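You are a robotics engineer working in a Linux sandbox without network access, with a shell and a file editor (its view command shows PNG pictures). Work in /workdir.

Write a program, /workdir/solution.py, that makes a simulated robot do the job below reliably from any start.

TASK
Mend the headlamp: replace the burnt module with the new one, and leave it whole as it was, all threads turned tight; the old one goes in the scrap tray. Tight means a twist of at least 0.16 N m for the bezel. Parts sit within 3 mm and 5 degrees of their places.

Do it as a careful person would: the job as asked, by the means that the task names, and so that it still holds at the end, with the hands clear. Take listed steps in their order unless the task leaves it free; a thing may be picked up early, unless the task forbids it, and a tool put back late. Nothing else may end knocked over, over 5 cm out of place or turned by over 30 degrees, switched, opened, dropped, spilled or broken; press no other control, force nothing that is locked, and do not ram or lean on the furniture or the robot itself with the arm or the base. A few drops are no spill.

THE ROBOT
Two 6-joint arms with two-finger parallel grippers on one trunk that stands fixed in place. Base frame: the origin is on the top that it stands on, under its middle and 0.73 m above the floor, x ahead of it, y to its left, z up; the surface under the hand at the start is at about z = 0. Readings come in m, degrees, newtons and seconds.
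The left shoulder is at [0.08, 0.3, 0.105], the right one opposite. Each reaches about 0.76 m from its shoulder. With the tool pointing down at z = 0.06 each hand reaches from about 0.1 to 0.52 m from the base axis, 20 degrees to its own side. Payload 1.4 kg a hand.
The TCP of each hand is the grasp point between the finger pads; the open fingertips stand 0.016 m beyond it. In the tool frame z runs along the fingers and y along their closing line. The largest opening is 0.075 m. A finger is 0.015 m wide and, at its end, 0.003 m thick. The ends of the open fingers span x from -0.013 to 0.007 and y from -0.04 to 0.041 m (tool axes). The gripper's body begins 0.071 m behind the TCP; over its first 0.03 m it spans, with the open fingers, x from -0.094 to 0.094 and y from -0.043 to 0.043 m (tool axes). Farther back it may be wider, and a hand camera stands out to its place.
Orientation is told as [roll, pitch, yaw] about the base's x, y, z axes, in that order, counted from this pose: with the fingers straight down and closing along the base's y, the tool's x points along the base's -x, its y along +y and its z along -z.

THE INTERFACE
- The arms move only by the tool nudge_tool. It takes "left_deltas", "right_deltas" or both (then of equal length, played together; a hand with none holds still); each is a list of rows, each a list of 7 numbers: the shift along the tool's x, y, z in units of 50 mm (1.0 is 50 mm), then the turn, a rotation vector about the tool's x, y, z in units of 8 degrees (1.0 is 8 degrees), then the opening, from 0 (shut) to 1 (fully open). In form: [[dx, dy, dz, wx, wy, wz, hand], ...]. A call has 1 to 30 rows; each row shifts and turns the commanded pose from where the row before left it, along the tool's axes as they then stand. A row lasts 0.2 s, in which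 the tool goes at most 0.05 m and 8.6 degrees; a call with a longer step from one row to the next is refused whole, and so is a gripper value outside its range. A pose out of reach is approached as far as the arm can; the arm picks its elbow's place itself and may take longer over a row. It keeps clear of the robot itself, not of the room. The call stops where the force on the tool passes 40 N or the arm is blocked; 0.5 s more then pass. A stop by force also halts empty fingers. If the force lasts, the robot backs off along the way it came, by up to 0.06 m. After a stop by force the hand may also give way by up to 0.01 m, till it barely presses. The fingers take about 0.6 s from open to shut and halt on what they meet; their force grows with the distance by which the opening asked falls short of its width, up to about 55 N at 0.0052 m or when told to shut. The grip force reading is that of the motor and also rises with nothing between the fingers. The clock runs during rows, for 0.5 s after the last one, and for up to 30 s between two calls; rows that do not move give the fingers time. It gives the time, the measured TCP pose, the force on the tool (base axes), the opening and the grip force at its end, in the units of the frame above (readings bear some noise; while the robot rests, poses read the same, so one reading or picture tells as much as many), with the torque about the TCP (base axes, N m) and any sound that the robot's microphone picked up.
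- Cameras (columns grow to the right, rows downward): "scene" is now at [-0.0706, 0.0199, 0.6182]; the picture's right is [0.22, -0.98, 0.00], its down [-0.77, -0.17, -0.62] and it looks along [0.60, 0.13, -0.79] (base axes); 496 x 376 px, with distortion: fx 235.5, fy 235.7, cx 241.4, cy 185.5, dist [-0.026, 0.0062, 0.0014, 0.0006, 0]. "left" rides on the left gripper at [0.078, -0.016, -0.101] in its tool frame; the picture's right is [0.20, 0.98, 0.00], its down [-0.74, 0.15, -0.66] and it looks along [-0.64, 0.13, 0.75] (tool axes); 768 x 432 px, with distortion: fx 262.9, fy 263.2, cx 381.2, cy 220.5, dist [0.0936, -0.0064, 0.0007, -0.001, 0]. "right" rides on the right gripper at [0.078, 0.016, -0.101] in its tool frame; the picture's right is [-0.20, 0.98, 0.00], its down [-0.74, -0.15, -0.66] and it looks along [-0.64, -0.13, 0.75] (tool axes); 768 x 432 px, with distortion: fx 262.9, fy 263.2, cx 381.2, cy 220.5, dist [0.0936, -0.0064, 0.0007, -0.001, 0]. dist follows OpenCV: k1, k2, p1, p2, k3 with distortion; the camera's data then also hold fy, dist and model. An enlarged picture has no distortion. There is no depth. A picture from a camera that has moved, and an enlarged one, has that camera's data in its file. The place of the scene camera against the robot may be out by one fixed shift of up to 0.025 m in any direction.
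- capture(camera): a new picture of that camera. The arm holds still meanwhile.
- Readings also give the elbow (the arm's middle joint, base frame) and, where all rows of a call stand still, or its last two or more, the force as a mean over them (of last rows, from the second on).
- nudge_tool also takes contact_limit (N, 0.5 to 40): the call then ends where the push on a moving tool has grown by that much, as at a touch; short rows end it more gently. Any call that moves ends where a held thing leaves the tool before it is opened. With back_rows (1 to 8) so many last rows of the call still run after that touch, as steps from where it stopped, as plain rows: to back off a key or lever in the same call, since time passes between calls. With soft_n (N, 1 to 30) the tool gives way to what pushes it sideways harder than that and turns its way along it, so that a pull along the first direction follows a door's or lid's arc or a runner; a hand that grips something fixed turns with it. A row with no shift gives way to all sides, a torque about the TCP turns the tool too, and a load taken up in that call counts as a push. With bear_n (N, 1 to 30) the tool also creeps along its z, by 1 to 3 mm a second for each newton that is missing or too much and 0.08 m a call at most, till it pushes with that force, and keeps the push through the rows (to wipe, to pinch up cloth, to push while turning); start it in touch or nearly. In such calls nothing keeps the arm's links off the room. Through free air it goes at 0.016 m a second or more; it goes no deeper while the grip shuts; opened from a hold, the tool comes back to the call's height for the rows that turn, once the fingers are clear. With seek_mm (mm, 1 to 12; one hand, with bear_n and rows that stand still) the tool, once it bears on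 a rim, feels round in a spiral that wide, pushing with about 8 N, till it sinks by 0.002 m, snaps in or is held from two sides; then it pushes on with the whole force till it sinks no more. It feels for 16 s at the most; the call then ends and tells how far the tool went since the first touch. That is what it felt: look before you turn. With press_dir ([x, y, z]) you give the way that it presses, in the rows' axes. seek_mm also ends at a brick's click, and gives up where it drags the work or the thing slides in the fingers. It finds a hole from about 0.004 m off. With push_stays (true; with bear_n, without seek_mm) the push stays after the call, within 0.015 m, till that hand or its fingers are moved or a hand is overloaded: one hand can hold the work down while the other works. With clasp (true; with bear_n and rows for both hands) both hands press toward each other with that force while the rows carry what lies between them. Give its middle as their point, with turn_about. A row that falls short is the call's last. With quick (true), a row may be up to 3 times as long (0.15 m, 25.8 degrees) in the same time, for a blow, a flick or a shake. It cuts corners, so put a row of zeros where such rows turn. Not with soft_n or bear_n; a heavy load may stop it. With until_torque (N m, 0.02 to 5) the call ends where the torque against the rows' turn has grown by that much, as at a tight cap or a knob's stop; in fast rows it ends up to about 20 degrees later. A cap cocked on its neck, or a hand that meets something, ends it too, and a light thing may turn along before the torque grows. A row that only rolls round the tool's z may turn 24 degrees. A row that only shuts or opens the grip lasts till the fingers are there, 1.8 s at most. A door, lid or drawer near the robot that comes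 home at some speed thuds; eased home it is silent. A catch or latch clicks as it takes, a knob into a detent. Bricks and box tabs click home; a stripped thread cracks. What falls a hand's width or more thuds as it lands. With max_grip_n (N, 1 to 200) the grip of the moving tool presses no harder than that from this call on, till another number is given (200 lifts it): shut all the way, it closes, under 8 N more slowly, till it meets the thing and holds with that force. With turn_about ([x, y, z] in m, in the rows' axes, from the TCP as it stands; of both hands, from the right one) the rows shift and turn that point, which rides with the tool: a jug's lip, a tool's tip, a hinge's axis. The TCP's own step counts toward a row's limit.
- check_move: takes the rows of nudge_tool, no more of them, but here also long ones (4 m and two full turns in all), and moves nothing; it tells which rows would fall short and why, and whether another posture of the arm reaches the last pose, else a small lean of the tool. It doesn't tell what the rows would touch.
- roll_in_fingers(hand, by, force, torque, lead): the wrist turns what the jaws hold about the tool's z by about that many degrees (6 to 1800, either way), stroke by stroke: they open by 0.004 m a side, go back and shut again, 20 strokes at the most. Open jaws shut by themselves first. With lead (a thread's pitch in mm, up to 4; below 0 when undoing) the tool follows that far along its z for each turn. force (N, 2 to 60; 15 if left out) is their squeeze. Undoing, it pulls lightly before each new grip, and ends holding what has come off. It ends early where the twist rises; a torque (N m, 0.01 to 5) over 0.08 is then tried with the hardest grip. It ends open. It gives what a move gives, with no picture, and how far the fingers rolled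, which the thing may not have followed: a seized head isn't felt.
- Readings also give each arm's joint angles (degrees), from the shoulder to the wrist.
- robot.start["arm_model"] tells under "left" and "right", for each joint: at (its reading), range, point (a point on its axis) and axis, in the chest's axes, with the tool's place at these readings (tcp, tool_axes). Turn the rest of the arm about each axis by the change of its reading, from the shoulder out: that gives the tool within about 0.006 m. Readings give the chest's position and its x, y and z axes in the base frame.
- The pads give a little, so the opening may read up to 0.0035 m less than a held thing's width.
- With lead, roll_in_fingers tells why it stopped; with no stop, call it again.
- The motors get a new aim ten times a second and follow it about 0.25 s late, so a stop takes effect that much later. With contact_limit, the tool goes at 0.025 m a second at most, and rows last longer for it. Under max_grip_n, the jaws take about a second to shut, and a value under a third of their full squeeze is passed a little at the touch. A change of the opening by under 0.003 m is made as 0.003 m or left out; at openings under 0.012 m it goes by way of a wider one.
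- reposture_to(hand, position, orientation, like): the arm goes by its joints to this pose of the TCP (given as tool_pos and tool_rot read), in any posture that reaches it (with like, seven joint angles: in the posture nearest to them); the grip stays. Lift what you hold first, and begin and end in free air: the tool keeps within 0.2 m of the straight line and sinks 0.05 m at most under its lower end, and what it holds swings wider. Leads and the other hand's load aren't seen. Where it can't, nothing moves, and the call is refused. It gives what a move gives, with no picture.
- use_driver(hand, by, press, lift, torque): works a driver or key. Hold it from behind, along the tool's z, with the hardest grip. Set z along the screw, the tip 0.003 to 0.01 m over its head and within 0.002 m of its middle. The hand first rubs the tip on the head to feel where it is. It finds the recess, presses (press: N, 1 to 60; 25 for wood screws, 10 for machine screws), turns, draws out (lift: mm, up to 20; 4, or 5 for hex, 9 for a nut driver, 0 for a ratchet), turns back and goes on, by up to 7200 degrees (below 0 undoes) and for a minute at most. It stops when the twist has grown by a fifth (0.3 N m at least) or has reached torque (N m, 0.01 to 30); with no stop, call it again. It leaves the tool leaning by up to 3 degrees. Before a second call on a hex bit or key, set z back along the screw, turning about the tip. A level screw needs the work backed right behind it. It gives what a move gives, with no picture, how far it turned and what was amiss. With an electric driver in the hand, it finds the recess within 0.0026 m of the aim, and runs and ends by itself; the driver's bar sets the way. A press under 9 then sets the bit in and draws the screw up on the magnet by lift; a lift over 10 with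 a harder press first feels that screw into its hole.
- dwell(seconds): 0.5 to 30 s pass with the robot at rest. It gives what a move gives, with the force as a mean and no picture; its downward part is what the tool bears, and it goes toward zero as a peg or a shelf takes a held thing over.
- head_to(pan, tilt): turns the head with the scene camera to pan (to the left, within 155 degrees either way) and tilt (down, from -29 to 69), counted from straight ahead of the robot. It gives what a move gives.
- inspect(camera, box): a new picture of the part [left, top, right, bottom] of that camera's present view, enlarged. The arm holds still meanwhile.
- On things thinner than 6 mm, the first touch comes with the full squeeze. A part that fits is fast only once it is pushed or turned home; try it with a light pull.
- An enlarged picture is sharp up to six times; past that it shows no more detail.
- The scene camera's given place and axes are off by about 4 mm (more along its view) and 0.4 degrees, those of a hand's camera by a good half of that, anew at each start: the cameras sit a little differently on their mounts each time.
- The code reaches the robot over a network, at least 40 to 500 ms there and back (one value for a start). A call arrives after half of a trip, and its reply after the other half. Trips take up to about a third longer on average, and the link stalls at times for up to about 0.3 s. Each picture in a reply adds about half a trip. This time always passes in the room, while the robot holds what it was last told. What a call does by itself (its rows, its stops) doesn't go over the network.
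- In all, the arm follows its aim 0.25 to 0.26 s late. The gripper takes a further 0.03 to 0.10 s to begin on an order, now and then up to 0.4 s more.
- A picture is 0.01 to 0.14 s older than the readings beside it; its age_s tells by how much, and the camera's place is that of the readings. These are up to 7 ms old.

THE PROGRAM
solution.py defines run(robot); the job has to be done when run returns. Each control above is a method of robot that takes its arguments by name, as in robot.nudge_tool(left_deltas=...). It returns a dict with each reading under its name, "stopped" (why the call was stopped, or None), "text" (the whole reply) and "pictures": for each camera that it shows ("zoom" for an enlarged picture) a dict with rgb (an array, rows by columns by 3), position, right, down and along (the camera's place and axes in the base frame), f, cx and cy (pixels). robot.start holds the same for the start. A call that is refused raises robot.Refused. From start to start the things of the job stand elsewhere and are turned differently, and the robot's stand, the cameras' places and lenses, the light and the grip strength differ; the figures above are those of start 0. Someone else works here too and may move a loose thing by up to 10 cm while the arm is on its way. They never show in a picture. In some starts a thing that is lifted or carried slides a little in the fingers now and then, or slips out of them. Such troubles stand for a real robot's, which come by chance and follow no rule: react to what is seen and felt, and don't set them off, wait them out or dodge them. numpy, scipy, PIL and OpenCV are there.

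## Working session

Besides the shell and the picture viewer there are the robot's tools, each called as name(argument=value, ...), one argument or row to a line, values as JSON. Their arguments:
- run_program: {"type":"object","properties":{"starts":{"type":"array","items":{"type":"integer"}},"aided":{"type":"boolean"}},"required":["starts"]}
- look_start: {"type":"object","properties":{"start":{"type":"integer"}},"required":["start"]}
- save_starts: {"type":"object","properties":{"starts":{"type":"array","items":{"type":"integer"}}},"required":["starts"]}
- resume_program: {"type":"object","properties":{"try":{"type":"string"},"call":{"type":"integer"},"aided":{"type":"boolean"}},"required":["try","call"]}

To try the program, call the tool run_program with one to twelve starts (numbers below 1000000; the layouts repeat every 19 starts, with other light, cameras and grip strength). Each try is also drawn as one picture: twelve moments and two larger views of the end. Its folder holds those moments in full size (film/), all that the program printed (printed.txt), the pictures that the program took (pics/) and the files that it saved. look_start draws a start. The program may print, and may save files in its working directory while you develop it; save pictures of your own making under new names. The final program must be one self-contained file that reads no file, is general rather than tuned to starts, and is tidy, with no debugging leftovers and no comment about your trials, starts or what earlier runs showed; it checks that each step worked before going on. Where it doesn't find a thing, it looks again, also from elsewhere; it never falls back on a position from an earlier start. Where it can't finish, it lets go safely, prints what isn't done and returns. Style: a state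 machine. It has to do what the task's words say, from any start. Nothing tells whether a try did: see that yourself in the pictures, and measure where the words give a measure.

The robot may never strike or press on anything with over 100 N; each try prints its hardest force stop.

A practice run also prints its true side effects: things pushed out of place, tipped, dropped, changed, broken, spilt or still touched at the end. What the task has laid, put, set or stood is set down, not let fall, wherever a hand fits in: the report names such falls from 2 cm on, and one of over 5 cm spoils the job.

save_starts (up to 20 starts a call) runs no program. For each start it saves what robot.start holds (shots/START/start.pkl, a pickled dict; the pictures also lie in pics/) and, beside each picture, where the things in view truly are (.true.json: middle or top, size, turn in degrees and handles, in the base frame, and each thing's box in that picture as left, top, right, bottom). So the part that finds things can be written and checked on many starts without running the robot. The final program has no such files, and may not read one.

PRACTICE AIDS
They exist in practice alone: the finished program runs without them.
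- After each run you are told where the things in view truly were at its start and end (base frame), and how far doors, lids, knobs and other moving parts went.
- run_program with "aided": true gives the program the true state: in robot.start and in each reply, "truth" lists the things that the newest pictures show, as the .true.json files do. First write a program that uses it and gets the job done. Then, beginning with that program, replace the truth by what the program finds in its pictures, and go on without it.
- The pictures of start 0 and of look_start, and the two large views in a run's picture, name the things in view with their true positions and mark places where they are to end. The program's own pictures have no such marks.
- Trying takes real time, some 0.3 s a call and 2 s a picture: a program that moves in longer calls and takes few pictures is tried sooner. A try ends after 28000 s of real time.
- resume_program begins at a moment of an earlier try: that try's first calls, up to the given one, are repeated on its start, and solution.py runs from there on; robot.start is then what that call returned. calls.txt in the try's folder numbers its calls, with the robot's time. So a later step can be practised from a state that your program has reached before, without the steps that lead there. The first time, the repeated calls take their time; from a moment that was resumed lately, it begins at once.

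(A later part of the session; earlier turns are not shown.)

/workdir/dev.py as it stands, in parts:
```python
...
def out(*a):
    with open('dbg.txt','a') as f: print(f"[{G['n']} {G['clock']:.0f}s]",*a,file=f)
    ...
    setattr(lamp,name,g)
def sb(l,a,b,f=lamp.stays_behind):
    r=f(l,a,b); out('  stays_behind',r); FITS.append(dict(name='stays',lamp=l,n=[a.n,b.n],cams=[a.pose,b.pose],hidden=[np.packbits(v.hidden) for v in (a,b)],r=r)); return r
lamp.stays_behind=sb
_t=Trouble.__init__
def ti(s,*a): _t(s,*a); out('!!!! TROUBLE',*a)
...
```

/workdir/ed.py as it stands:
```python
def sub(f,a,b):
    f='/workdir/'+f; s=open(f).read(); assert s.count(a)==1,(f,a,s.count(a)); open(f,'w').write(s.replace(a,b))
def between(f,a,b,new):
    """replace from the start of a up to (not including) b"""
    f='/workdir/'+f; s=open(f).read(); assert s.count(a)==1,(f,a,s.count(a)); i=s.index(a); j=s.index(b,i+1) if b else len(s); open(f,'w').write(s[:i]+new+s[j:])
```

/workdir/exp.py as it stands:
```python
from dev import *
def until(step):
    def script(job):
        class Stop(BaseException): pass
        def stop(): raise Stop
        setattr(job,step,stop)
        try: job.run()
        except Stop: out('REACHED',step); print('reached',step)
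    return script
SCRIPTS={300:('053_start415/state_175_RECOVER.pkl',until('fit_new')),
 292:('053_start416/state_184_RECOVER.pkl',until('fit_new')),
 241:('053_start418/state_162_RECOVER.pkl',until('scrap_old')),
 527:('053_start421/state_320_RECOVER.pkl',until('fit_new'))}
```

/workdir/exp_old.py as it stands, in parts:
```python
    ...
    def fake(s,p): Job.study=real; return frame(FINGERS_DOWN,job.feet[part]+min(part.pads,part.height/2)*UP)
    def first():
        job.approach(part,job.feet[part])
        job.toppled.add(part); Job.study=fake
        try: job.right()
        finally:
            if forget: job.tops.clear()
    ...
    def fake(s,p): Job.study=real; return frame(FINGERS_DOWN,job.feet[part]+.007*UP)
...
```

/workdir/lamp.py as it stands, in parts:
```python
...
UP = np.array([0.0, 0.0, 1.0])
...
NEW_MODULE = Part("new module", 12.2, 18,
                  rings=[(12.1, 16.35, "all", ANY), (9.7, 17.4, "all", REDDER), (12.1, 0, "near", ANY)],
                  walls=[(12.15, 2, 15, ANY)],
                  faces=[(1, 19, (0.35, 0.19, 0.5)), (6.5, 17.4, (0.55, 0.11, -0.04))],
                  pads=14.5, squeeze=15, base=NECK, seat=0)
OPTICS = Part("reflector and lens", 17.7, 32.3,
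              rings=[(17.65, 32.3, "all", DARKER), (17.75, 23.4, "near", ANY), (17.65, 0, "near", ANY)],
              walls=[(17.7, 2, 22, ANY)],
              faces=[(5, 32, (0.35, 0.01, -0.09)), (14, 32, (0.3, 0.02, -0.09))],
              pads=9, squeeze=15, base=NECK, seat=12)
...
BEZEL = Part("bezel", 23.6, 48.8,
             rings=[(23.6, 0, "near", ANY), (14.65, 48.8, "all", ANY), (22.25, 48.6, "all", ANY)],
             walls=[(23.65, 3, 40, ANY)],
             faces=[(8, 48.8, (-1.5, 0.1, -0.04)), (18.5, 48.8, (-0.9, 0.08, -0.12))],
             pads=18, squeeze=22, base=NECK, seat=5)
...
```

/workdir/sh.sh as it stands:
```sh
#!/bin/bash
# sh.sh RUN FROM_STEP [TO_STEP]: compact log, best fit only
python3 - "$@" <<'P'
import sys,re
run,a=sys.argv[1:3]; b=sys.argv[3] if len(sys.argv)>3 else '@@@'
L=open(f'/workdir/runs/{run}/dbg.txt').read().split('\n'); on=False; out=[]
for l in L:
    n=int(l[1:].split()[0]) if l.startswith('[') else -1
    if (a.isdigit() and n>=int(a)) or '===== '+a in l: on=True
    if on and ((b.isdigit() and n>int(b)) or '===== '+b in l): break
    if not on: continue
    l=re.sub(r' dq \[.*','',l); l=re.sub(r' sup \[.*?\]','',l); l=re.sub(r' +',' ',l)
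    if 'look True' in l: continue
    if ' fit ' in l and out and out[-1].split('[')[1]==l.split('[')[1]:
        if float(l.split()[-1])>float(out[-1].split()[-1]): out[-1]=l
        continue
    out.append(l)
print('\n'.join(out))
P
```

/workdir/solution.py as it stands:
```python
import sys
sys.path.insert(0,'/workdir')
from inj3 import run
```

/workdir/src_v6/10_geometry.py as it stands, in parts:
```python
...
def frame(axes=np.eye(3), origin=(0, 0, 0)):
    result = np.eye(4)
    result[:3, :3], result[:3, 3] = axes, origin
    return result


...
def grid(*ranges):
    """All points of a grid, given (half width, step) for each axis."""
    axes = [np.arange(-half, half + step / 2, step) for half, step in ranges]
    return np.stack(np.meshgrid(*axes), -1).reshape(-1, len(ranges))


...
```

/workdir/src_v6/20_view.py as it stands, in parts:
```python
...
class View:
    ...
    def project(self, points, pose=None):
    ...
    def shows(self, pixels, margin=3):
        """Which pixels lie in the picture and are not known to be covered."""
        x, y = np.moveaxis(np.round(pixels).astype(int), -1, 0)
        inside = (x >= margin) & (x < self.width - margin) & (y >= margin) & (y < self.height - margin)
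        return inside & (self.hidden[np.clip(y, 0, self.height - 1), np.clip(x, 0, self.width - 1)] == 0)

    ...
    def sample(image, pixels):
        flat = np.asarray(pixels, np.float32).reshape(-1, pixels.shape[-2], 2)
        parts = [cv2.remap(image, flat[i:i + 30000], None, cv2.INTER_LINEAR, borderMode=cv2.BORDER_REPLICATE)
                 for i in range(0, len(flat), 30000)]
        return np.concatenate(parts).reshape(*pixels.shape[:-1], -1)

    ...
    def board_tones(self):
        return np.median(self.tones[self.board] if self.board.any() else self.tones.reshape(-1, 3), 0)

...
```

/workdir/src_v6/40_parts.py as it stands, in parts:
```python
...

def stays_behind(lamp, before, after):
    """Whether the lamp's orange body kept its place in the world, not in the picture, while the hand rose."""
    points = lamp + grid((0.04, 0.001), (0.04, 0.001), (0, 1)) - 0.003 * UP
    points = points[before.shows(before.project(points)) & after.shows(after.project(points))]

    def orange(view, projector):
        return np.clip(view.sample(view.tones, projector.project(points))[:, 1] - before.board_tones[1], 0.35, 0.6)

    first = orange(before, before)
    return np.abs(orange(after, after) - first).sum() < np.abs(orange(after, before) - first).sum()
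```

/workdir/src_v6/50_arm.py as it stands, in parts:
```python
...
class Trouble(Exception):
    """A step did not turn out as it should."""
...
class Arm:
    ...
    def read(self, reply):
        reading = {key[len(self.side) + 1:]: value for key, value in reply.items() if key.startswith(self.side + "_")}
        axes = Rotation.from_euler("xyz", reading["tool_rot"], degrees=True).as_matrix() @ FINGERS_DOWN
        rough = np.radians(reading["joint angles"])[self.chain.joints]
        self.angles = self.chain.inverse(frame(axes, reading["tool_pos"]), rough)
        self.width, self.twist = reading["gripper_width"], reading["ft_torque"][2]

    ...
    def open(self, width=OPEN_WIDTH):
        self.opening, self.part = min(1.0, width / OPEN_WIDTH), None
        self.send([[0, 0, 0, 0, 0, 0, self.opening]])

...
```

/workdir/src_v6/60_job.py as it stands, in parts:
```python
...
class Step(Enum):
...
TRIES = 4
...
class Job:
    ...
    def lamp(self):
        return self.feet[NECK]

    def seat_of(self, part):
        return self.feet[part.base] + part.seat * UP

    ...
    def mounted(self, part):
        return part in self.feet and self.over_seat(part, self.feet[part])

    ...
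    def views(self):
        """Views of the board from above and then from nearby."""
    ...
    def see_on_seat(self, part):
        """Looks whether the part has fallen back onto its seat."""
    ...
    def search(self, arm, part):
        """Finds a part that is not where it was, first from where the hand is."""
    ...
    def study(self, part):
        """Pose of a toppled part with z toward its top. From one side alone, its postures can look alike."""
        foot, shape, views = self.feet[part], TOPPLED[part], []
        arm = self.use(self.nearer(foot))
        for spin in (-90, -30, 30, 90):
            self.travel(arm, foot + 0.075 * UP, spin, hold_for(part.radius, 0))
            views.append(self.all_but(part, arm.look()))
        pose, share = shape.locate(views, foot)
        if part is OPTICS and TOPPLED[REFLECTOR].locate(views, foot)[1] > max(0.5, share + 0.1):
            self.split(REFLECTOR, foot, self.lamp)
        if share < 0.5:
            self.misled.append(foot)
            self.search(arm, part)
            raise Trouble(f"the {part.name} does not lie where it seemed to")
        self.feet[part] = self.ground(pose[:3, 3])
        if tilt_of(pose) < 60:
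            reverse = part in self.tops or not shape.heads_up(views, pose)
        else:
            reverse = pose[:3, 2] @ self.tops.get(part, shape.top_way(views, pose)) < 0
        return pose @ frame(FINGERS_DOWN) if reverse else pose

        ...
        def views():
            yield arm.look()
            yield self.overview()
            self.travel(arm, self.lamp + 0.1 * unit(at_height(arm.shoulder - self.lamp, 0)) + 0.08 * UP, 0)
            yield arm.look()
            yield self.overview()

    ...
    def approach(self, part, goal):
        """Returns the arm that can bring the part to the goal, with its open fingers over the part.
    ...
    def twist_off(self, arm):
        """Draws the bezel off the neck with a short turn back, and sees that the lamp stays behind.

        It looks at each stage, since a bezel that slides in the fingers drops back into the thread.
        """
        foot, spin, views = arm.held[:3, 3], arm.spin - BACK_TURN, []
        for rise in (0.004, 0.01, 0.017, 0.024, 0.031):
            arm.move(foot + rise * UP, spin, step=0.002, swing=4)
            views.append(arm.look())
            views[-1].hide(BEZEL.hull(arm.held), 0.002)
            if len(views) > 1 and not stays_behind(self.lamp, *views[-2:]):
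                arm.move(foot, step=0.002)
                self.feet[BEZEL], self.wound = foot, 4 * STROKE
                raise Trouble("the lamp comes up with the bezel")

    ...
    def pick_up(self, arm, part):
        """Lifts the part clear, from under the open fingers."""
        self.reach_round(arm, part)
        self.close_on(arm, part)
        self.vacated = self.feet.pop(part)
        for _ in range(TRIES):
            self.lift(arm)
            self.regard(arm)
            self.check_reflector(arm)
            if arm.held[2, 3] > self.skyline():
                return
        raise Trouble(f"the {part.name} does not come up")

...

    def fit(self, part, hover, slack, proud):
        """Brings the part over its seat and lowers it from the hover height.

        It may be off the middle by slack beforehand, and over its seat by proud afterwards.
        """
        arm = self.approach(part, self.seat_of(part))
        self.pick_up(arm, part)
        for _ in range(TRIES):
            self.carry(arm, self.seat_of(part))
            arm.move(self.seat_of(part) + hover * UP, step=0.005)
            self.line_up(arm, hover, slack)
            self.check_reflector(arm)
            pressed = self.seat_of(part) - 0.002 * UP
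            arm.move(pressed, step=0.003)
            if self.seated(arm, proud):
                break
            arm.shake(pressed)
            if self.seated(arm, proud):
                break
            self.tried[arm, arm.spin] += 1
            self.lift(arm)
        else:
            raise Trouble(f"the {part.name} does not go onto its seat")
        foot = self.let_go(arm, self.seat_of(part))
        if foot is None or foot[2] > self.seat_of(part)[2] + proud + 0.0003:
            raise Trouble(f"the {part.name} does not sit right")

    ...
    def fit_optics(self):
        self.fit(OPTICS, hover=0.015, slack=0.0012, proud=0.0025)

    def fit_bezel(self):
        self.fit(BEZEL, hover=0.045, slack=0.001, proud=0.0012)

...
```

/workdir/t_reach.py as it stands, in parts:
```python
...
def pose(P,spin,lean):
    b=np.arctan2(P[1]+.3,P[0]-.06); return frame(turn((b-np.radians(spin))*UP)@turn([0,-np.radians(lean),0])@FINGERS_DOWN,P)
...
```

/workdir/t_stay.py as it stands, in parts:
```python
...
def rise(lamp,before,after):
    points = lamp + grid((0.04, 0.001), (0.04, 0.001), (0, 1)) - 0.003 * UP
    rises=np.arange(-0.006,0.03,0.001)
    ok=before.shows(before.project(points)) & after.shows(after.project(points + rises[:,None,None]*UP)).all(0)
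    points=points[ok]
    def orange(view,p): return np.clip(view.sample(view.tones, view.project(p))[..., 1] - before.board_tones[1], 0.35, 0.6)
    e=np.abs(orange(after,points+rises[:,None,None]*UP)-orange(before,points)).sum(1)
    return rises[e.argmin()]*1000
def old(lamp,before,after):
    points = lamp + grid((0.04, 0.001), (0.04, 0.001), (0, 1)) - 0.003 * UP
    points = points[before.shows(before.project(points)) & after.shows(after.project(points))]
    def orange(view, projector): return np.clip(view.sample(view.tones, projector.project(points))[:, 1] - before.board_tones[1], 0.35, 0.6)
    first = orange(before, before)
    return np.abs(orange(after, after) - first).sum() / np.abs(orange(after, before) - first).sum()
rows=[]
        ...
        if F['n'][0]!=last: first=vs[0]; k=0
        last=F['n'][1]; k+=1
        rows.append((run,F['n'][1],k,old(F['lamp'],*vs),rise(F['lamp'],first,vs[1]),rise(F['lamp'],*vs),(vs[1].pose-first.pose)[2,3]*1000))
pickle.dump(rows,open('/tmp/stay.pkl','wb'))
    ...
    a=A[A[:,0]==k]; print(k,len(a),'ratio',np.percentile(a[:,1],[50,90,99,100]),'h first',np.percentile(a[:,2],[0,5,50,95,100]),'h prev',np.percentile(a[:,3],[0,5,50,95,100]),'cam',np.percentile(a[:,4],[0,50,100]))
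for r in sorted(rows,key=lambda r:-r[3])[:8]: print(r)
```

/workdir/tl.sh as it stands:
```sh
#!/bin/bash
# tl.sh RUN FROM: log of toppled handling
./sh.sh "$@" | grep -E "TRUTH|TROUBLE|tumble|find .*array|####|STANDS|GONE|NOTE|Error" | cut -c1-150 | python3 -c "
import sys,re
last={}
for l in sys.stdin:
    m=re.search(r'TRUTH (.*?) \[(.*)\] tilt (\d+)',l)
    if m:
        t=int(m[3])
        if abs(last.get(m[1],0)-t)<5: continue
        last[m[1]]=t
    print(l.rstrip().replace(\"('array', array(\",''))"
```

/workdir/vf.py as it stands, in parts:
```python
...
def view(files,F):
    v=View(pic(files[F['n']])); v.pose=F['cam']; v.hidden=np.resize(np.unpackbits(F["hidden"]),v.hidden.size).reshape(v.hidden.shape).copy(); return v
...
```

```bash
cd /workdir; python3 - <<'E'
s=open('t_stay.py').read()
s=s.replace("        last=F['n'][1]; k+=1\n","        last=F['n'][1]; k+=1; vs[1].pose=vs[0].pose@np.linalg.inv(vs[0].told)@vs[1].told\n").replace("rise(F['lamp'],first,vs[1])","0")
open('t_stay2.py','w').write(s)
E
timeout 570 python3 t_stay2.py | cut -c1-200
```

```text
347
1 106 ratio [0.31 0.54 1.1  1.39] h first [0. 0. 0. 0. 0.] h prev [-3. -1.  0.  2.  3.] cam [1.31 5.77 9.15]
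2 81 ratio [0.25 0.46 0.75 0.93] h first [0. 0. 0. 0. 0.] h prev [-3. -1.  0.  1.  4.] cam [ 8.19 12.2  15.2 ]
3 80 ratio [0.23 0.44 0.55 0.65] h first [0. 0. 0. 0. 0.] h prev [-2. -1.  0.  2.  3.] cam [15.54 18.72 22.3 ]
4 80 ratio [0.23 0.44 0.6  0.79] h first [0. 0. 0. 0. 0.] h prev [-2. -1.  0.  2.  2.] cam [22.51 25.96 29.55]
('059_start432', 175, 1, np.float32(1.3887675), 0, np.float64(3.000000000000001), np.float64(5.198931640374021))
('043_start258', 111, 1, np.float32(1.1103531), 0, np.float64(-2.0), np.float64(4.5853646732971765))
('049_start289', 111, 2, np.float32(0.9285982), 0, np.float64(2.0), np.float64(10.856830044006754))
('053_start417', 112, 1, np.float32(0.8144328), 0, np.float64(-3.0), np.float64(4.76084317173886))
('049_start287', 106, 1, np.float32(0.78577435), 0, np.float64(2.0), np.float64(4.628504538230299))
('043_start259', 115, 4, np.float32(0.7856395), 0, np.float64(1.0), np.float64(24.23434779514891))
('042_start247', 105, 1, np.float32(0.72928584), 0, np.float64(1.0), np.float64(3.3571750822479207))
('047_start275', 106, 1, np.float32(0.7215566), 0, np.float64(-1.0), np.float64(6.484588477253583))
```

```bash
cd /workdir; PYTHONPATH=. python3 - <<'E'
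from ed import *
between('src/40_parts.py','def stays_behind(',None,'''def rise_of_lamp(lamp, before, after):
    """How far the lamp's orange body has risen from one view to the other."""
    rises = np.arange(-0.005, 0.016, 0.001)
    points = lamp + grid((0.04, 0.001), (0.04, 0.001), (0, 1)) - 0.003 * UP
    then, now = before.project(points), after.project(points + rises[:, None, None] * UP)

    def orange(view, pixels):
        return np.clip(view.sample(view.tones, pixels)[..., 1] - before.board_tones[1], 0.35, 0.6)

    changes = np.abs(orange(after, now) - orange(before, then)) * before.shows(then) * after.shows(now).all(0)
    return rises[changes.sum(1).argmin()]


''')
sub('src/60_job.py','for rise in (0.004, 0.01, 0.017, 0.024, 0.031):','for rise in (0.004, 0.012, 0.018, 0.024, 0.031):')
sub('src/60_job.py','if len(views) > 1 and not stays_behind(self.lamp, *views[-2:]):','if rise_of_lamp(self.lamp, views[0], views[-1]) > 0.0055:')
between('dev.py','def sb(l,a,b','_t=Trouble.__init__','''def sb(l,a,b,f=lamp.rise_of_lamp):
    r=f(l,a,b); out('  rise_of_lamp',round(r*1000)); return r
lamp.rise_of_lamp=sb
''')
s=open('t_stay.py').read()
s=s.replace("rows.append((run,F['n'][1],k,old(F['lamp'],*vs),rise(F['lamp'],first,vs[1]),rise(F['lamp'],*vs),","import copy; fake=copy.copy(first); fake.pose=frame(origin=(vs[1].pose-first.pose)[2,3]*UP)@first.pose\n        rows.append((run,F['n'][1],k,0,1000*rise_of_lamp(F['lamp'],first,vs[1]),1000*rise_of_lamp(F['lamp'],first,fake),").replace("key=lambda r:-r[3]","key=lambda r:-r[4]")
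open('t_stay3.py','w').write(s)
E
python3 build.py; tail -5 src/40_parts.py | cat -A | cut -c1-40; timeout 570 python3 t_stay3.py | cut -c1-200
```

```text
$
    changes = np.abs(orange(after, now) 
    return rises[changes.sum(1).argmin()
$
$
347
1 106 ratio [0. 0. 0. 0.] h first [-2.   -0.75  0.    1.    3.  ] h prev [1. 3. 6. 8. 9.] cam [0.98 5.74 9.24]
2 81 ratio [0. 0. 0. 0.] h first [-2. -1.  1.  2.  2.] h prev [ 9. 10. 12. 15. 15.] cam [ 8.47 12.29 15.46]
3 80 ratio [0. 0. 0. 0.] h first [-2. -1.  1.  3.  3.] h prev [15. 15. 15. 15. 15.] cam [15.77 18.79 22.55]
4 80 ratio [0. 0. 0. 0.] h first [-2.   -1.    1.    3.05  5.  ] h prev [15. 15. 15. 15. 15.] cam [22.65 26.09 29.43]
('043_start254', 113, 4, 0, np.float64(5.0), np.float64(15.0), np.float64(27.407420839214492))
('046_start264', 115, 4, 0, np.float64(4.000000000000001), np.float64(15.0), np.float64(26.10988357004715))
('050_start411', 115, 4, 0, np.float64(4.000000000000001), np.float64(15.0), np.float64(24.271953844762105))
('059_start425', 111, 4, 0, np.float64(4.000000000000001), np.float64(15.0), np.float64(26.30177297809311))
('043_start255', 115, 3, 0, np.float64(3.0), np.float64(15.0), np.float64(19.308083468357438))
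('043_start256', 108, 4, 0, np.float64(3.0), np.float64(15.0), np.float64(25.44687340662999))
('046_start264', 113, 3, 0, np.float64(3.0), np.float64(15.0), np.float64(20.226825807401426))
('046_start270', 114, 4, 0, np.float64(3.0), np.float64(15.0), np.float64(25.206091032892648))
```

```bash
cd /workdir; PYTHONPATH=. python3 - <<'E'
from ed import *
f='src/60_job.py'
sub(f,'views[-1]) > 0.0055:','views[-1]) > 0.0045 + rise / 10:')
sub(f,'''    def fit(self, part, hover, slack, proud):''','''    def check_beneath(self, part, beneath, step):
        """After a mishap with the part, the step that put another beneath it may have to be done again."""
        if self.setbacks[self.step]:
            self.approach(part, self.seat_of(part))
            if self.mounted(part):
                return
            if not self.see_on_seat(beneath) or self.feet[beneath][2] > self.seat_of(beneath)[2] + 0.003:
                self.done.discard(step)
                raise Trouble(f"the {beneath.name} has been knocked off its seat")

    def fit(self, part, hover, slack, proud):''')
sub(f,'''        self.fit(OPTICS, hover''','''        self.check_beneath(OPTICS, NEW_MODULE, Step.FIT_NEW)
        self.fit(OPTICS, hover''')
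sub(f,'''        self.fit(BEZEL, hover''','''        self.check_beneath(BEZEL, OPTICS, Step.FIT_OPTICS)
        self.fit(BEZEL, hover''')
s=open('exp.py').read(); s=s[:s.index('SCRIPTS=')]+'''SCRIPTS={510:('059_start425/state_366_RECOVER.pkl',until('tighten'))}
'''
open('exp.py','w').write(s)
E
python3 build.py; awk 'length>120' lamp.py; cp stub.py solution.py; cp -r src src_v7
```

```text
(no output)
```

resume_program(
  try="059_start425",
  call=366,
  aided=true,
)

```text
start 425: the program ran to its end; ended at 2306 s after 1094 calls; force stops 0; side effects: none; picture: runs/060_start425/film.png
truly, at the start (base frame, m): new module middle [0.428, -0.112, 0.023], turned 96.0 degrees; lens middle [0.32, 0.0, 0.08], turned -90.0 degrees; bezel middle [0.32, 0.0, 0.067], turned -90.0 degrees; scrap tray top [0.415, 0.185, 0.016], turned -90.0 degrees; scrap tray middle [0.415, 0.185, 0.022], turned -90.0 degrees; headlamp board middle [0.365, 0.0, 0.012], turned -90.0 degrees; headlamp body middle [0.319, 0.0, 0.031], turned -90.0 degrees; headlamp leaflet middle [0.633, 0.0, 0.133], turned -90.0 degrees
truly, at the end (base frame, m): new module middle [0.32, 0.0, 0.054], turned 47.0 degrees; reflector middle [0.247, -0.099, 0.024], turned -12.0 degrees; lens middle [0.288, 0.2, 0.02], turned -27.0 degrees; bezel middle [0.231, 0.066, 0.036], turned -67.0 degrees; burnt module middle [0.417, 0.183, 0.027], turned -87.0 degrees; scrap tray top [0.415, 0.185, 0.016], turned -90.0 degrees; scrap tray middle [0.415, 0.185, 0.022], turned -90.0 degrees; headlamp body middle [0.319, 0.0, 0.031], turned -89.0 degrees; headlamp board middle [0.365, 0.0, 0.012], turned -90.0 degrees
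Trying to put back the bezel: the bezel has toppled.
Trying to put back the bezel: the bezel cannot be taken where it seemed to stand.
Trying to stand up what has toppled: the bezel has toppled.
Trying to put back the bezel: the reflector and lens has been knocked off its seat.
Trying to put back the reflector and lens: the reflector and lens cannot be taken where it seemed to stand.
Trying to stand up what has toppled: the reflector and lens has toppled.
Trying to stand up what has toppled: the lens has come off the reflector.
Trying to put the lens back on the reflector: the reflector has toppled.
Trying to stand up what has toppled: the reflector has toppled.
Trying to stand up what has toppled: the reflector has toppled.
Trying to put the lens back on the reflector: the lens cannot be taken where it seemed to stand.
Trying to put the lens back on the reflector: the lens cannot be taken where it seemed to stand.
Trying to put the lens back on the reflector: the lens cannot be taken where it seemed to stand.
Trying to put the lens back on the reflector: the lens cannot be taken where it seemed to stand.
Trying to put the lens back on the reflector: the lens cannot be taken where it seemed to stand.
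Trying to put the lens back on the reflector: the lens cannot be taken where it seemed to stand.
Trying to put the lens back on the reflector: the lens cannot be taken where it seemed to stand.
Trying to put the lens back on the reflector: the lens cannot be taken where it seemed to stand.
Trying to put the lens back on the reflector: the lens cannot be taken where it seemed to stand.
Trying to put the lens back on the reflector: the lens cannot be taken where it seemed to stand.
Trying to put the lens back on the reflector: the lens cannot be taken where it seemed to stand.
Trying to put the lens back on the reflector: the lens cannot be taken where it seemed to stand.
Not done: stand up what has toppled; put the lens back on the reflector; put back the reflector and lens; put back the bezel; screw the bezel tight; draw the hands clear.
```

```bash
cd /workdir; ./tl.sh 060_start425 1 | grep -E "lens" | grep -v "find lens" | tail -42 | head -24
```

```text
[649 926s] tumble locate reflector and lens [330.5 -90.3 31.9] [-28.0 -1.2 96.0] share 0.47
[679 999s] find toppled reflector and lens [ 354.5, -122.5, 12.0]))
[679 999s] !!!! TROUBLE the reflector and lens has toppled
[687 1013s] tumble locate reflector and lens [ 360.3 -116.0 32.9] [-22.1 -93.6 27.4] share 0.37
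[687 1013s] !!!! TROUBLE the lens has come off the reflector
[876 1383s] !!!! TROUBLE the lens cannot be taken where it seemed to stand
[884 1398s] tumble locate lens [333.4 -89.7 16.6] [13.3 -0.4 99.1] share 0.76
[884 1398s] PLAN lens left tumble [30.0 16.5 8.8] top [13.3 -0.4 99.1] at [333.4 -89.7 16.6]
[892 1430s] TRUTH lens [327.0 -90.0 14.0] tilt 178 yaw 106.0
[896 1439s] TRUTH lens [290.0 197.0 72.0] tilt 172 yaw -117.0
[899 1444s] TRUTH lens [290.0 198.0 12.0] tilt 180 yaw -117.0
[931 1475s] !!!! TROUBLE the lens cannot be taken where it seemed to stand
[939 1489s] tumble locate lens [289.1 198.8 14.9] [ 1.9 0.9 100.0] share 0.76
[939 1489s] PLAN lens left tumble [-90.0 0.0 -1.2] top [ 1.9 0.9 100.0] at [289.1 198.8 14.9]
[985 1556s] !!!! TROUBLE the lens cannot be taken where it seemed to stand
[993 1570s] tumble locate lens [289.9 201.0 14.9] [ 1.1 1.4 100.0] share 0.75
[993 1570s] PLAN lens left tumble [-60.0 0.0 -1.0] top [ 1.1 1.4 100.0] at [289.9 201.0 14.9]
[1038 1638s] !!!! TROUBLE the lens cannot be taken where it seemed to stand
[1046 1652s] tumble locate lens [288.7 199.8 14.8] [ 1.0 0.9 100.0] share 0.75
[1046 1652s] PLAN lens left tumble [-90.0 0.0 -0.8] top [ 1.0 0.9 100.0] at [288.7 199.8 14.8]
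[1091 1720s] !!!! TROUBLE the lens cannot be taken where it seemed to stand
[1099 1735s] tumble locate lens [288.3 200.5 15.0] [ 2.0 0.9 100.0] share 0.75
[1099 1735s] PLAN lens left tumble [-60.0 0.0 -1.3] top [ 2.0 0.9 100.0] at [288.3 200.5 15.0]
[1143 1802s] !!!! TROUBLE the lens cannot be taken where it seemed to stand
```

```bash
cd /workdir; PYTHONPATH=. python3 - <<'E'
from ed import *
f='src/60_job.py'
sub(f,'''            self.search(arm, part)
        del self.tops[part]
''','''            self.search(arm, part)
''')
sub(f,'''        self.vacated = self.feet.pop(part)
        for _ in range(TRIES):''','''        self.vacated = self.feet.pop(part)
        self.tops.pop(part, None)
        for _ in range(TRIES):''')
sub(f,'raise Trouble(f"the {beneath.name} has been knocked off its seat")','raise Trouble(f"the {part.name} has knocked the {beneath.name} out of place")')
E
python3 build.py; awk 'length>120' lamp.py; python3 -m pyflakes lamp.py 2>/dev/null; python3 -c "import lamp"; cp src/* src_v7/; cp lamp.py solution.py; cp lamp.py lamp_061.py; grep -nE "print\(|open\(.*['\"]w|pickle|dbg|TODO|start [0-9]|run [0-9]" solution.py; wc -l solution.py
```

```text
1674:                print(f"Trying to {self.step.value}: {trouble}.")
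1679:        print("The headlamp is mended and the burnt module is in the scrap tray.")
1688:        print("Not done: " + "; ".join(step.value for step in self.steps_left()[:-1]) + ".")
1692 solution.py
```

run_program(
  starts=[500,501,502,503,504,505,506,507,508,509,510,511],
)

```text
start 500: the program ran to its end; ended at 558 s after 410 calls; force stops 0; side effects: none; picture: runs/061_start500/film.png
truly, at the start (base frame, m): new module middle [0.434, -0.12, 0.023], turned -35.0 degrees; lens middle [0.32, -0.05, 0.08], turned -90.0 degrees; bezel middle [0.32, -0.05, 0.067], turned -90.0 degrees; scrap tray top [0.415, 0.135, 0.016], turned -90.0 degrees; scrap tray middle [0.415, 0.135, 0.022], turned -90.0 degrees; headlamp board middle [0.365, -0.05, 0.012], turned -90.0 degrees; headlamp body middle [0.319, -0.05, 0.031], turned -90.0 degrees; headlamp leaflet middle [0.633, -0.05, 0.133], turned -90.0 degrees
truly, at the end (base frame, m): new module middle [0.319, -0.05, 0.054], turned -20.0 degrees; lens middle [0.319, -0.05, 0.08], turned -92.0 degrees; bezel middle [0.32, -0.05, 0.067], turned 32.0 degrees; burnt module middle [0.416, 0.136, 0.027], turned -60.0 degrees; scrap tray top [0.415, 0.135, 0.016], turned -90.0 degrees; scrap tray middle [0.415, 0.135, 0.022], turned -90.0 degrees; headlamp body middle [0.319, -0.05, 0.031], turned -91.0 degrees; headlamp board middle [0.365, -0.05, 0.012], turned -90.0 degrees
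The headlamp is mended and the burnt module is in the scrap tray.

start 501: the program ran to its end; ended at 572 s after 405 calls; force stops 0; side effects: none; picture: runs/061_start501/film.png
truly, at the start (base frame, m): new module middle [0.428, -0.112, 0.023], turned 96.0 degrees; lens middle [0.32, 0.0, 0.08], turned -90.0 degrees; bezel middle [0.32, 0.0, 0.067], turned -90.0 degrees; scrap tray top [0.415, 0.185, 0.016], turned -90.0 degrees; scrap tray middle [0.415, 0.185, 0.022], turned -90.0 degrees; headlamp board middle [0.365, 0.0, 0.012], turned -90.0 degrees; headlamp body middle [0.319, 0.0, 0.031], turned -90.0 degrees; headlamp leaflet middle [0.633, 0.0, 0.133], turned -90.0 degrees
truly, at the end (base frame, m): lens middle [0.319, 0.001, 0.08], turned -90.0 degrees; bezel middle [0.32, 0.0, 0.067], turned 33.0 degrees; burnt module middle [0.417, 0.185, 0.027], turned -88.0 degrees; scrap tray top [0.415, 0.185, 0.016], turned -90.0 degrees; scrap tray middle [0.415, 0.185, 0.022], turned -90.0 degrees; headlamp body middle [0.319, 0.0, 0.031], turned -91.0 degrees; headlamp board middle [0.365, 0.0, 0.012], turned -90.0 degrees
The headlamp is mended and the burnt module is in the scrap tray.

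start 502: the program ran to its end; ended at 705 s after 395 calls; force stops 0; side effects: none; picture: runs/061_start502/film.png
truly, at the start (base frame, m): new module middle [0.386, -0.207, 0.023], turned 70.0 degrees; lens middle [0.32, 0.0, 0.08], turned -90.0 degrees; bezel middle [0.32, 0.0, 0.067], turned -90.0 degrees; scrap tray top [0.441, -0.015, 0.016], turned -73.0 degrees; scrap tray middle [0.441, -0.015, 0.022], turned -73.0 degrees; headlamp board middle [0.365, 0.0, 0.012], turned -90.0 degrees; headlamp body middle [0.319, 0.0, 0.031], turned -90.0 degrees; headlamp leaflet middle [0.633, 0.0, 0.133], turned -90.0 degrees
truly, at the end (base frame, m): lens middle [0.319, 0.0, 0.08], turned -92.0 degrees; bezel middle [0.32, 0.0, 0.067], turned 33.0 degrees; burnt module middle [0.442, -0.015, 0.027], turned -103.0 degrees; scrap tray top [0.441, -0.015, 0.016], turned -73.0 degrees; headlamp body middle [0.319, 0.0, 0.031], turned -91.0 degrees; headlamp board middle [0.365, 0.0, 0.012], turned -90.0 degrees; scrap tray middle [0.441, -0.015, 0.022], turned -73.0 degrees
The headlamp is mended and the burnt module is in the scrap tray.

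start 503: the program ran to its end; ended at 669 s after 433 calls; force stops 0; side effects: none; picture: runs/061_start503/film.png
truly, at the start (base frame, m): new module middle [0.363, -0.085, 0.023], turned -82.0 degrees; lens middle [0.27, -0.1, 0.08], turned -90.0 degrees; bezel middle [0.27, -0.1, 0.067], turned -90.0 degrees; scrap tray top [0.365, 0.085, 0.016], turned -90.0 degrees; scrap tray middle [0.365, 0.085, 0.022], turned -90.0 degrees; headlamp board middle [0.315, -0.1, 0.012], turned -90.0 degrees; headlamp body middle [0.269, -0.1, 0.031], turned -90.0 degrees; headlamp leaflet middle [0.583, -0.1, 0.133], turned -90.0 degrees
truly, at the end (base frame, m): new module middle [0.27, -0.1, 0.054], turned -76.0 degrees; reflector middle [0.269, -0.1, 0.067], turned -91.0 degrees; lens middle [0.27, -0.1, 0.08], turned -92.0 degrees; bezel middle [0.27, -0.1, 0.067], turned 32.0 degrees; burnt module middle [0.365, 0.084, 0.027], turned -62.0 degrees; scrap tray top [0.365, 0.085, 0.016], turned -90.0 degrees; headlamp body middle [0.269, -0.1, 0.031], turned -91.0 degrees; headlamp board middle [0.315, -0.1, 0.012], turned -90.0 degrees; scrap tray middle [0.365, 0.085, 0.022], turned -90.0 degrees; headlamp leaflet middle [0.583, -0.1, 0.133], turned -90.0 degrees
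The headlamp is mended and the burnt module is in the scrap tray.

start 504: the program ran to its end; ended at 534 s after 404 calls; force stops 0; side effects: none; picture: runs/061_start504/film.png
truly, at the start (base frame, m): new module middle [0.42, -0.013, 0.023], turned 131.0 degrees; lens middle [0.32, 0.05, 0.08], turned -90.0 degrees; bezel middle [0.32, 0.05, 0.067], turned -90.0 degrees; scrap tray top [0.415, 0.235, 0.016], turned -90.0 degrees; scrap tray middle [0.415, 0.235, 0.022], turned -90.0 degrees; headlamp board middle [0.365, 0.05, 0.012], turned -90.0 degrees; headlamp body middle [0.319, 0.05, 0.031], turned -90.0 degrees; headlamp leaflet middle [0.633, 0.05, 0.133], turned -90.0 degrees
truly, at the end (base frame, m): lens middle [0.319, 0.051, 0.08], turned -91.0 degrees; bezel middle [0.32, 0.05, 0.067], turned 27.0 degrees; burnt module middle [0.417, 0.235, 0.027], turned -56.0 degrees; scrap tray top [0.415, 0.235, 0.016], turned -90.0 degrees; scrap tray middle [0.415, 0.235, 0.022], turned -90.0 degrees; headlamp body middle [0.319, 0.05, 0.031], turned -91.0 degrees; headlamp board middle [0.365, 0.05, 0.012], turned -90.0 degrees
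The headlamp is mended and the burnt module is in the scrap tray.

start 505: the program ran to its end; ended at 573 s after 417 calls; force stops 0; side effects: none; picture: runs/061_start505/film.png
truly, at the start (base frame, m): new module middle [0.455, -0.046, 0.023], turned 101.0 degrees; lens middle [0.32, 0.0, 0.08], turned -90.0 degrees; bezel middle [0.32, 0.0, 0.067], turned -90.0 degrees; scrap tray top [0.415, 0.185, 0.016], turned -90.0 degrees; scrap tray middle [0.415, 0.185, 0.022], turned -90.0 degrees; headlamp board middle [0.365, 0.0, 0.012], turned -90.0 degrees; headlamp body middle [0.319, 0.0, 0.031], turned -90.0 degrees; headlamp leaflet middle [0.633, 0.0, 0.133], turned -90.0 degrees
truly, at the end (base frame, m): lens middle [0.319, 0.0, 0.08], turned -88.0 degrees; bezel middle [0.32, 0.0, 0.067], turned 58.0 degrees; burnt module middle [0.417, 0.186, 0.027], turned -58.0 degrees; scrap tray top [0.415, 0.185, 0.016], turned -90.0 degrees; scrap tray middle [0.415, 0.185, 0.022], turned -90.0 degrees; headlamp body middle [0.319, 0.0, 0.031], turned -91.0 degrees; headlamp board middle [0.365, 0.0, 0.012], turned -90.0 degrees
The headlamp is mended and the burnt module is in the scrap tray.

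start 506: the program ran to its end; ended at 713 s after 425 calls; force stops 0; side effects: none; picture: runs/061_start506/film.png
truly, at the start (base frame, m): new module middle [0.392, -0.011, 0.023], turned 138.0 degrees; lens middle [0.32, 0.0, 0.08], turned -90.0 degrees; bezel middle [0.32, 0.0, 0.067], turned -90.0 degrees; scrap tray top [0.415, 0.185, 0.016], turned -90.0 degrees; scrap tray middle [0.415, 0.185, 0.022], turned -90.0 degrees; headlamp board middle [0.365, 0.0, 0.012], turned -90.0 degrees; headlamp body middle [0.319, 0.0, 0.031], turned -90.0 degrees; headlamp leaflet middle [0.633, 0.0, 0.133], turned -90.0 degrees
truly, at the end (base frame, m): lens middle [0.319, 0.001, 0.08], turned -86.0 degrees; bezel middle [0.32, 0.0, 0.067], turned 30.0 degrees; burnt module middle [0.417, 0.184, 0.027], turned 5.0 degrees; scrap tray top [0.415, 0.185, 0.016], turned -90.0 degrees; scrap tray middle [0.415, 0.185, 0.022], turned -90.0 degrees; headlamp body middle [0.319, 0.0, 0.031], turned -91.0 degrees; headlamp board middle [0.365, 0.0, 0.012], turned -90.0 degrees
The headlamp is mended and the burnt module is in the scrap tray.

start 507: the program ran to its end; ended at 619 s after 411 calls; force stops 0; side effects: none; picture: runs/061_start507/film.png
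truly, at the start (base frame, m): new module middle [0.391, -0.026, 0.023], turned -45.0 degrees; lens middle [0.27, 0.1, 0.08], turned -90.0 degrees; bezel middle [0.27, 0.1, 0.067], turned -90.0 degrees; scrap tray top [0.365, 0.285, 0.016], turned -90.0 degrees; scrap tray middle [0.365, 0.285, 0.022], turned -90.0 degrees; headlamp board middle [0.315, 0.1, 0.012], turned -90.0 degrees; headlamp body middle [0.269, 0.1, 0.031], turned -90.0 degrees; headlamp leaflet middle [0.583, 0.1, 0.133], turned -90.0 degrees
truly, at the end (base frame, m): lens middle [0.269, 0.1, 0.08], turned -90.0 degrees; bezel middle [0.27, 0.1, 0.067], turned 0.0 degrees; burnt module middle [0.367, 0.287, 0.027], turned -46.0 degrees; scrap tray top [0.365, 0.285, 0.016], turned -90.0 degrees; scrap tray middle [0.365, 0.285, 0.022], turned -90.0 degrees; headlamp body middle [0.269, 0.1, 0.031], turned -91.0 degrees; headlamp board middle [0.315, 0.1, 0.012], turned -90.0 degrees; headlamp leaflet middle [0.583, 0.1, 0.133], turned -90.0 degrees
The headlamp is mended and the burnt module is in the scrap tray.

start 508: the program ran to its end; ended at 640 s after 425 calls; force stops 0; side effects: none; picture: runs/061_start508/film.png
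truly, at the start (base frame, m): new module middle [0.459, -0.228, 0.023], turned -156.0 degrees; lens middle [0.32, -0.05, 0.08], turned -90.0 degrees; bezel middle [0.32, -0.05, 0.067], turned -90.0 degrees; scrap tray top [0.413, -0.018, 0.016], turned -97.0 degrees; headlamp board middle [0.365, -0.05, 0.012], turned -90.0 degrees; headlamp body middle [0.319, -0.05, 0.031], turned -90.0 degrees; scrap tray middle [0.413, -0.018, 0.022], turned -97.0 degrees; headlamp leaflet middle [0.633, -0.05, 0.133], turned -90.0 degrees
truly, at the end (base frame, m): new module middle [0.32, -0.05, 0.054], turned -64.0 degrees; lens middle [0.32, -0.05, 0.08], turned -164.0 degrees; bezel middle [0.32, -0.05, 0.067], turned -34.0 degrees; burnt module middle [0.416, -0.017, 0.027], turned -95.0 degrees; scrap tray top [0.413, -0.018, 0.016], turned -97.0 degrees; headlamp body middle [0.319, -0.05, 0.031], turned -91.0 degrees; headlamp board middle [0.365, -0.05, 0.012], turned -90.0 degrees; scrap tray middle [0.413, -0.018, 0.022], turned -97.0 degrees
The headlamp is mended and the burnt module is in the scrap tray.

start 509: the program ran to its end; ended at 655 s after 415 calls; force stops 0; side effects: none; picture: runs/061_start509/film.png
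truly, at the start (base frame, m): new module middle [0.421, -0.187, 0.023], turned 125.0 degrees; lens middle [0.32, 0.0, 0.08], turned -90.0 degrees; bezel middle [0.32, 0.0, 0.067], turned -90.0 degrees; scrap tray top [0.415, 0.185, 0.016], turned -90.0 degrees; scrap tray middle [0.415, 0.185, 0.022], turned -90.0 degrees; headlamp board middle [0.365, 0.0, 0.012], turned -90.0 degrees; headlamp body middle [0.319, 0.0, 0.031], turned -90.0 degrees; headlamp leaflet middle [0.633, 0.0, 0.133], turned -90.0 degrees
truly, at the end (base frame, m): lens middle [0.32, -0.001, 0.08], turned -90.0 degrees; bezel middle [0.32, 0.0, 0.067], turned 12.0 degrees; burnt module middle [0.417, 0.183, 0.027], turned -53.0 degrees; scrap tray top [0.415, 0.185, 0.016], turned -90.0 degrees; scrap tray middle [0.415, 0.185, 0.022], turned -90.0 degrees; headlamp body middle [0.319, 0.0, 0.031], turned -91.0 degrees; headlamp board middle [0.365, 0.0, 0.012], turned -90.0 degrees
The headlamp is mended and the burnt module is in the scrap tray.

start 510: the program ran to its end; ended at 575 s after 399 calls; force stops 0; side effects: none; picture: runs/061_start510/film.png
truly, at the start (base frame, m): new module middle [0.436, -0.279, 0.023], turned -108.0 degrees; lens middle [0.32, -0.1, 0.08], turned -90.0 degrees; bezel middle [0.32, -0.1, 0.067], turned -90.0 degrees; scrap tray top [0.415, 0.085, 0.016], turned -90.0 degrees; headlamp board middle [0.365, -0.1, 0.012], turned -90.0 degrees; headlamp body middle [0.319, -0.1, 0.031], turned -90.0 degrees; scrap tray middle [0.415, 0.085, 0.022], turned -90.0 degrees; headlamp leaflet middle [0.633, -0.1, 0.133], turned -90.0 degrees
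truly, at the end (base frame, m): new module middle [0.319, -0.1, 0.054], turned -16.0 degrees; lens middle [0.319, -0.1, 0.08], turned -61.0 degrees; bezel middle [0.32, -0.1, 0.067], turned 25.0 degrees; burnt module middle [0.416, 0.087, 0.027], turned -61.0 degrees; scrap tray top [0.415, 0.085, 0.016], turned -90.0 degrees; headlamp body middle [0.319, -0.1, 0.031], turned -91.0 degrees; headlamp board middle [0.365, -0.1, 0.012], turned -90.0 degrees; scrap tray middle [0.415, 0.085, 0.022], turned -90.0 degrees; headlamp leaflet middle [0.633, -0.1, 0.133], turned -90.0 degrees
The headlamp is mended and the burnt module is in the scrap tray.

start 511: the program ran to its end; ended at 580 s after 413 calls; force stops 0; side effects: none; picture: runs/061_start511/film.png
truly, at the start (base frame, m): new module middle [0.456, -0.082, 0.023], turned 136.0 degrees; lens middle [0.32, 0.0, 0.08], turned -90.0 degrees; bezel middle [0.32, 0.0, 0.067], turned -90.0 degrees; scrap tray top [0.415, 0.185, 0.016], turned -90.0 degrees; scrap tray middle [0.415, 0.185, 0.022], turned -90.0 degrees; headlamp board middle [0.365, 0.0, 0.012], turned -90.0 degrees; headlamp body middle [0.319, 0.0, 0.031], turned -90.0 degrees; headlamp leaflet middle [0.633, 0.0, 0.133], turned -90.0 degrees
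truly, at the end (base frame, m): lens middle [0.319, 0.0, 0.08], turned -90.0 degrees; bezel middle [0.32, 0.0, 0.067], turned 27.0 degrees; burnt module middle [0.417, 0.185, 0.027], turned -87.0 degrees; scrap tray top [0.415, 0.185, 0.016], turned -90.0 degrees; scrap tray middle [0.415, 0.185, 0.022], turned -90.0 degrees; headlamp body middle [0.319, 0.0, 0.031], turned -91.0 degrees; headlamp board middle [0.365, 0.0, 0.012], turned -90.0 degrees
The headlamp is mended and the burnt module is in the scrap tray.
```

```bash
cd /workdir && cmp solution.py lamp_061.py && echo same && wc -l solution.py && ls runs | tail -15
```

```text
same
1692 solution.py
059_start434
059_start435
060_start425
061_start500
061_start501
061_start502
061_start503
061_start504
061_start505
061_start506
061_start507
061_start508
061_start509
061_start510
061_start511
```

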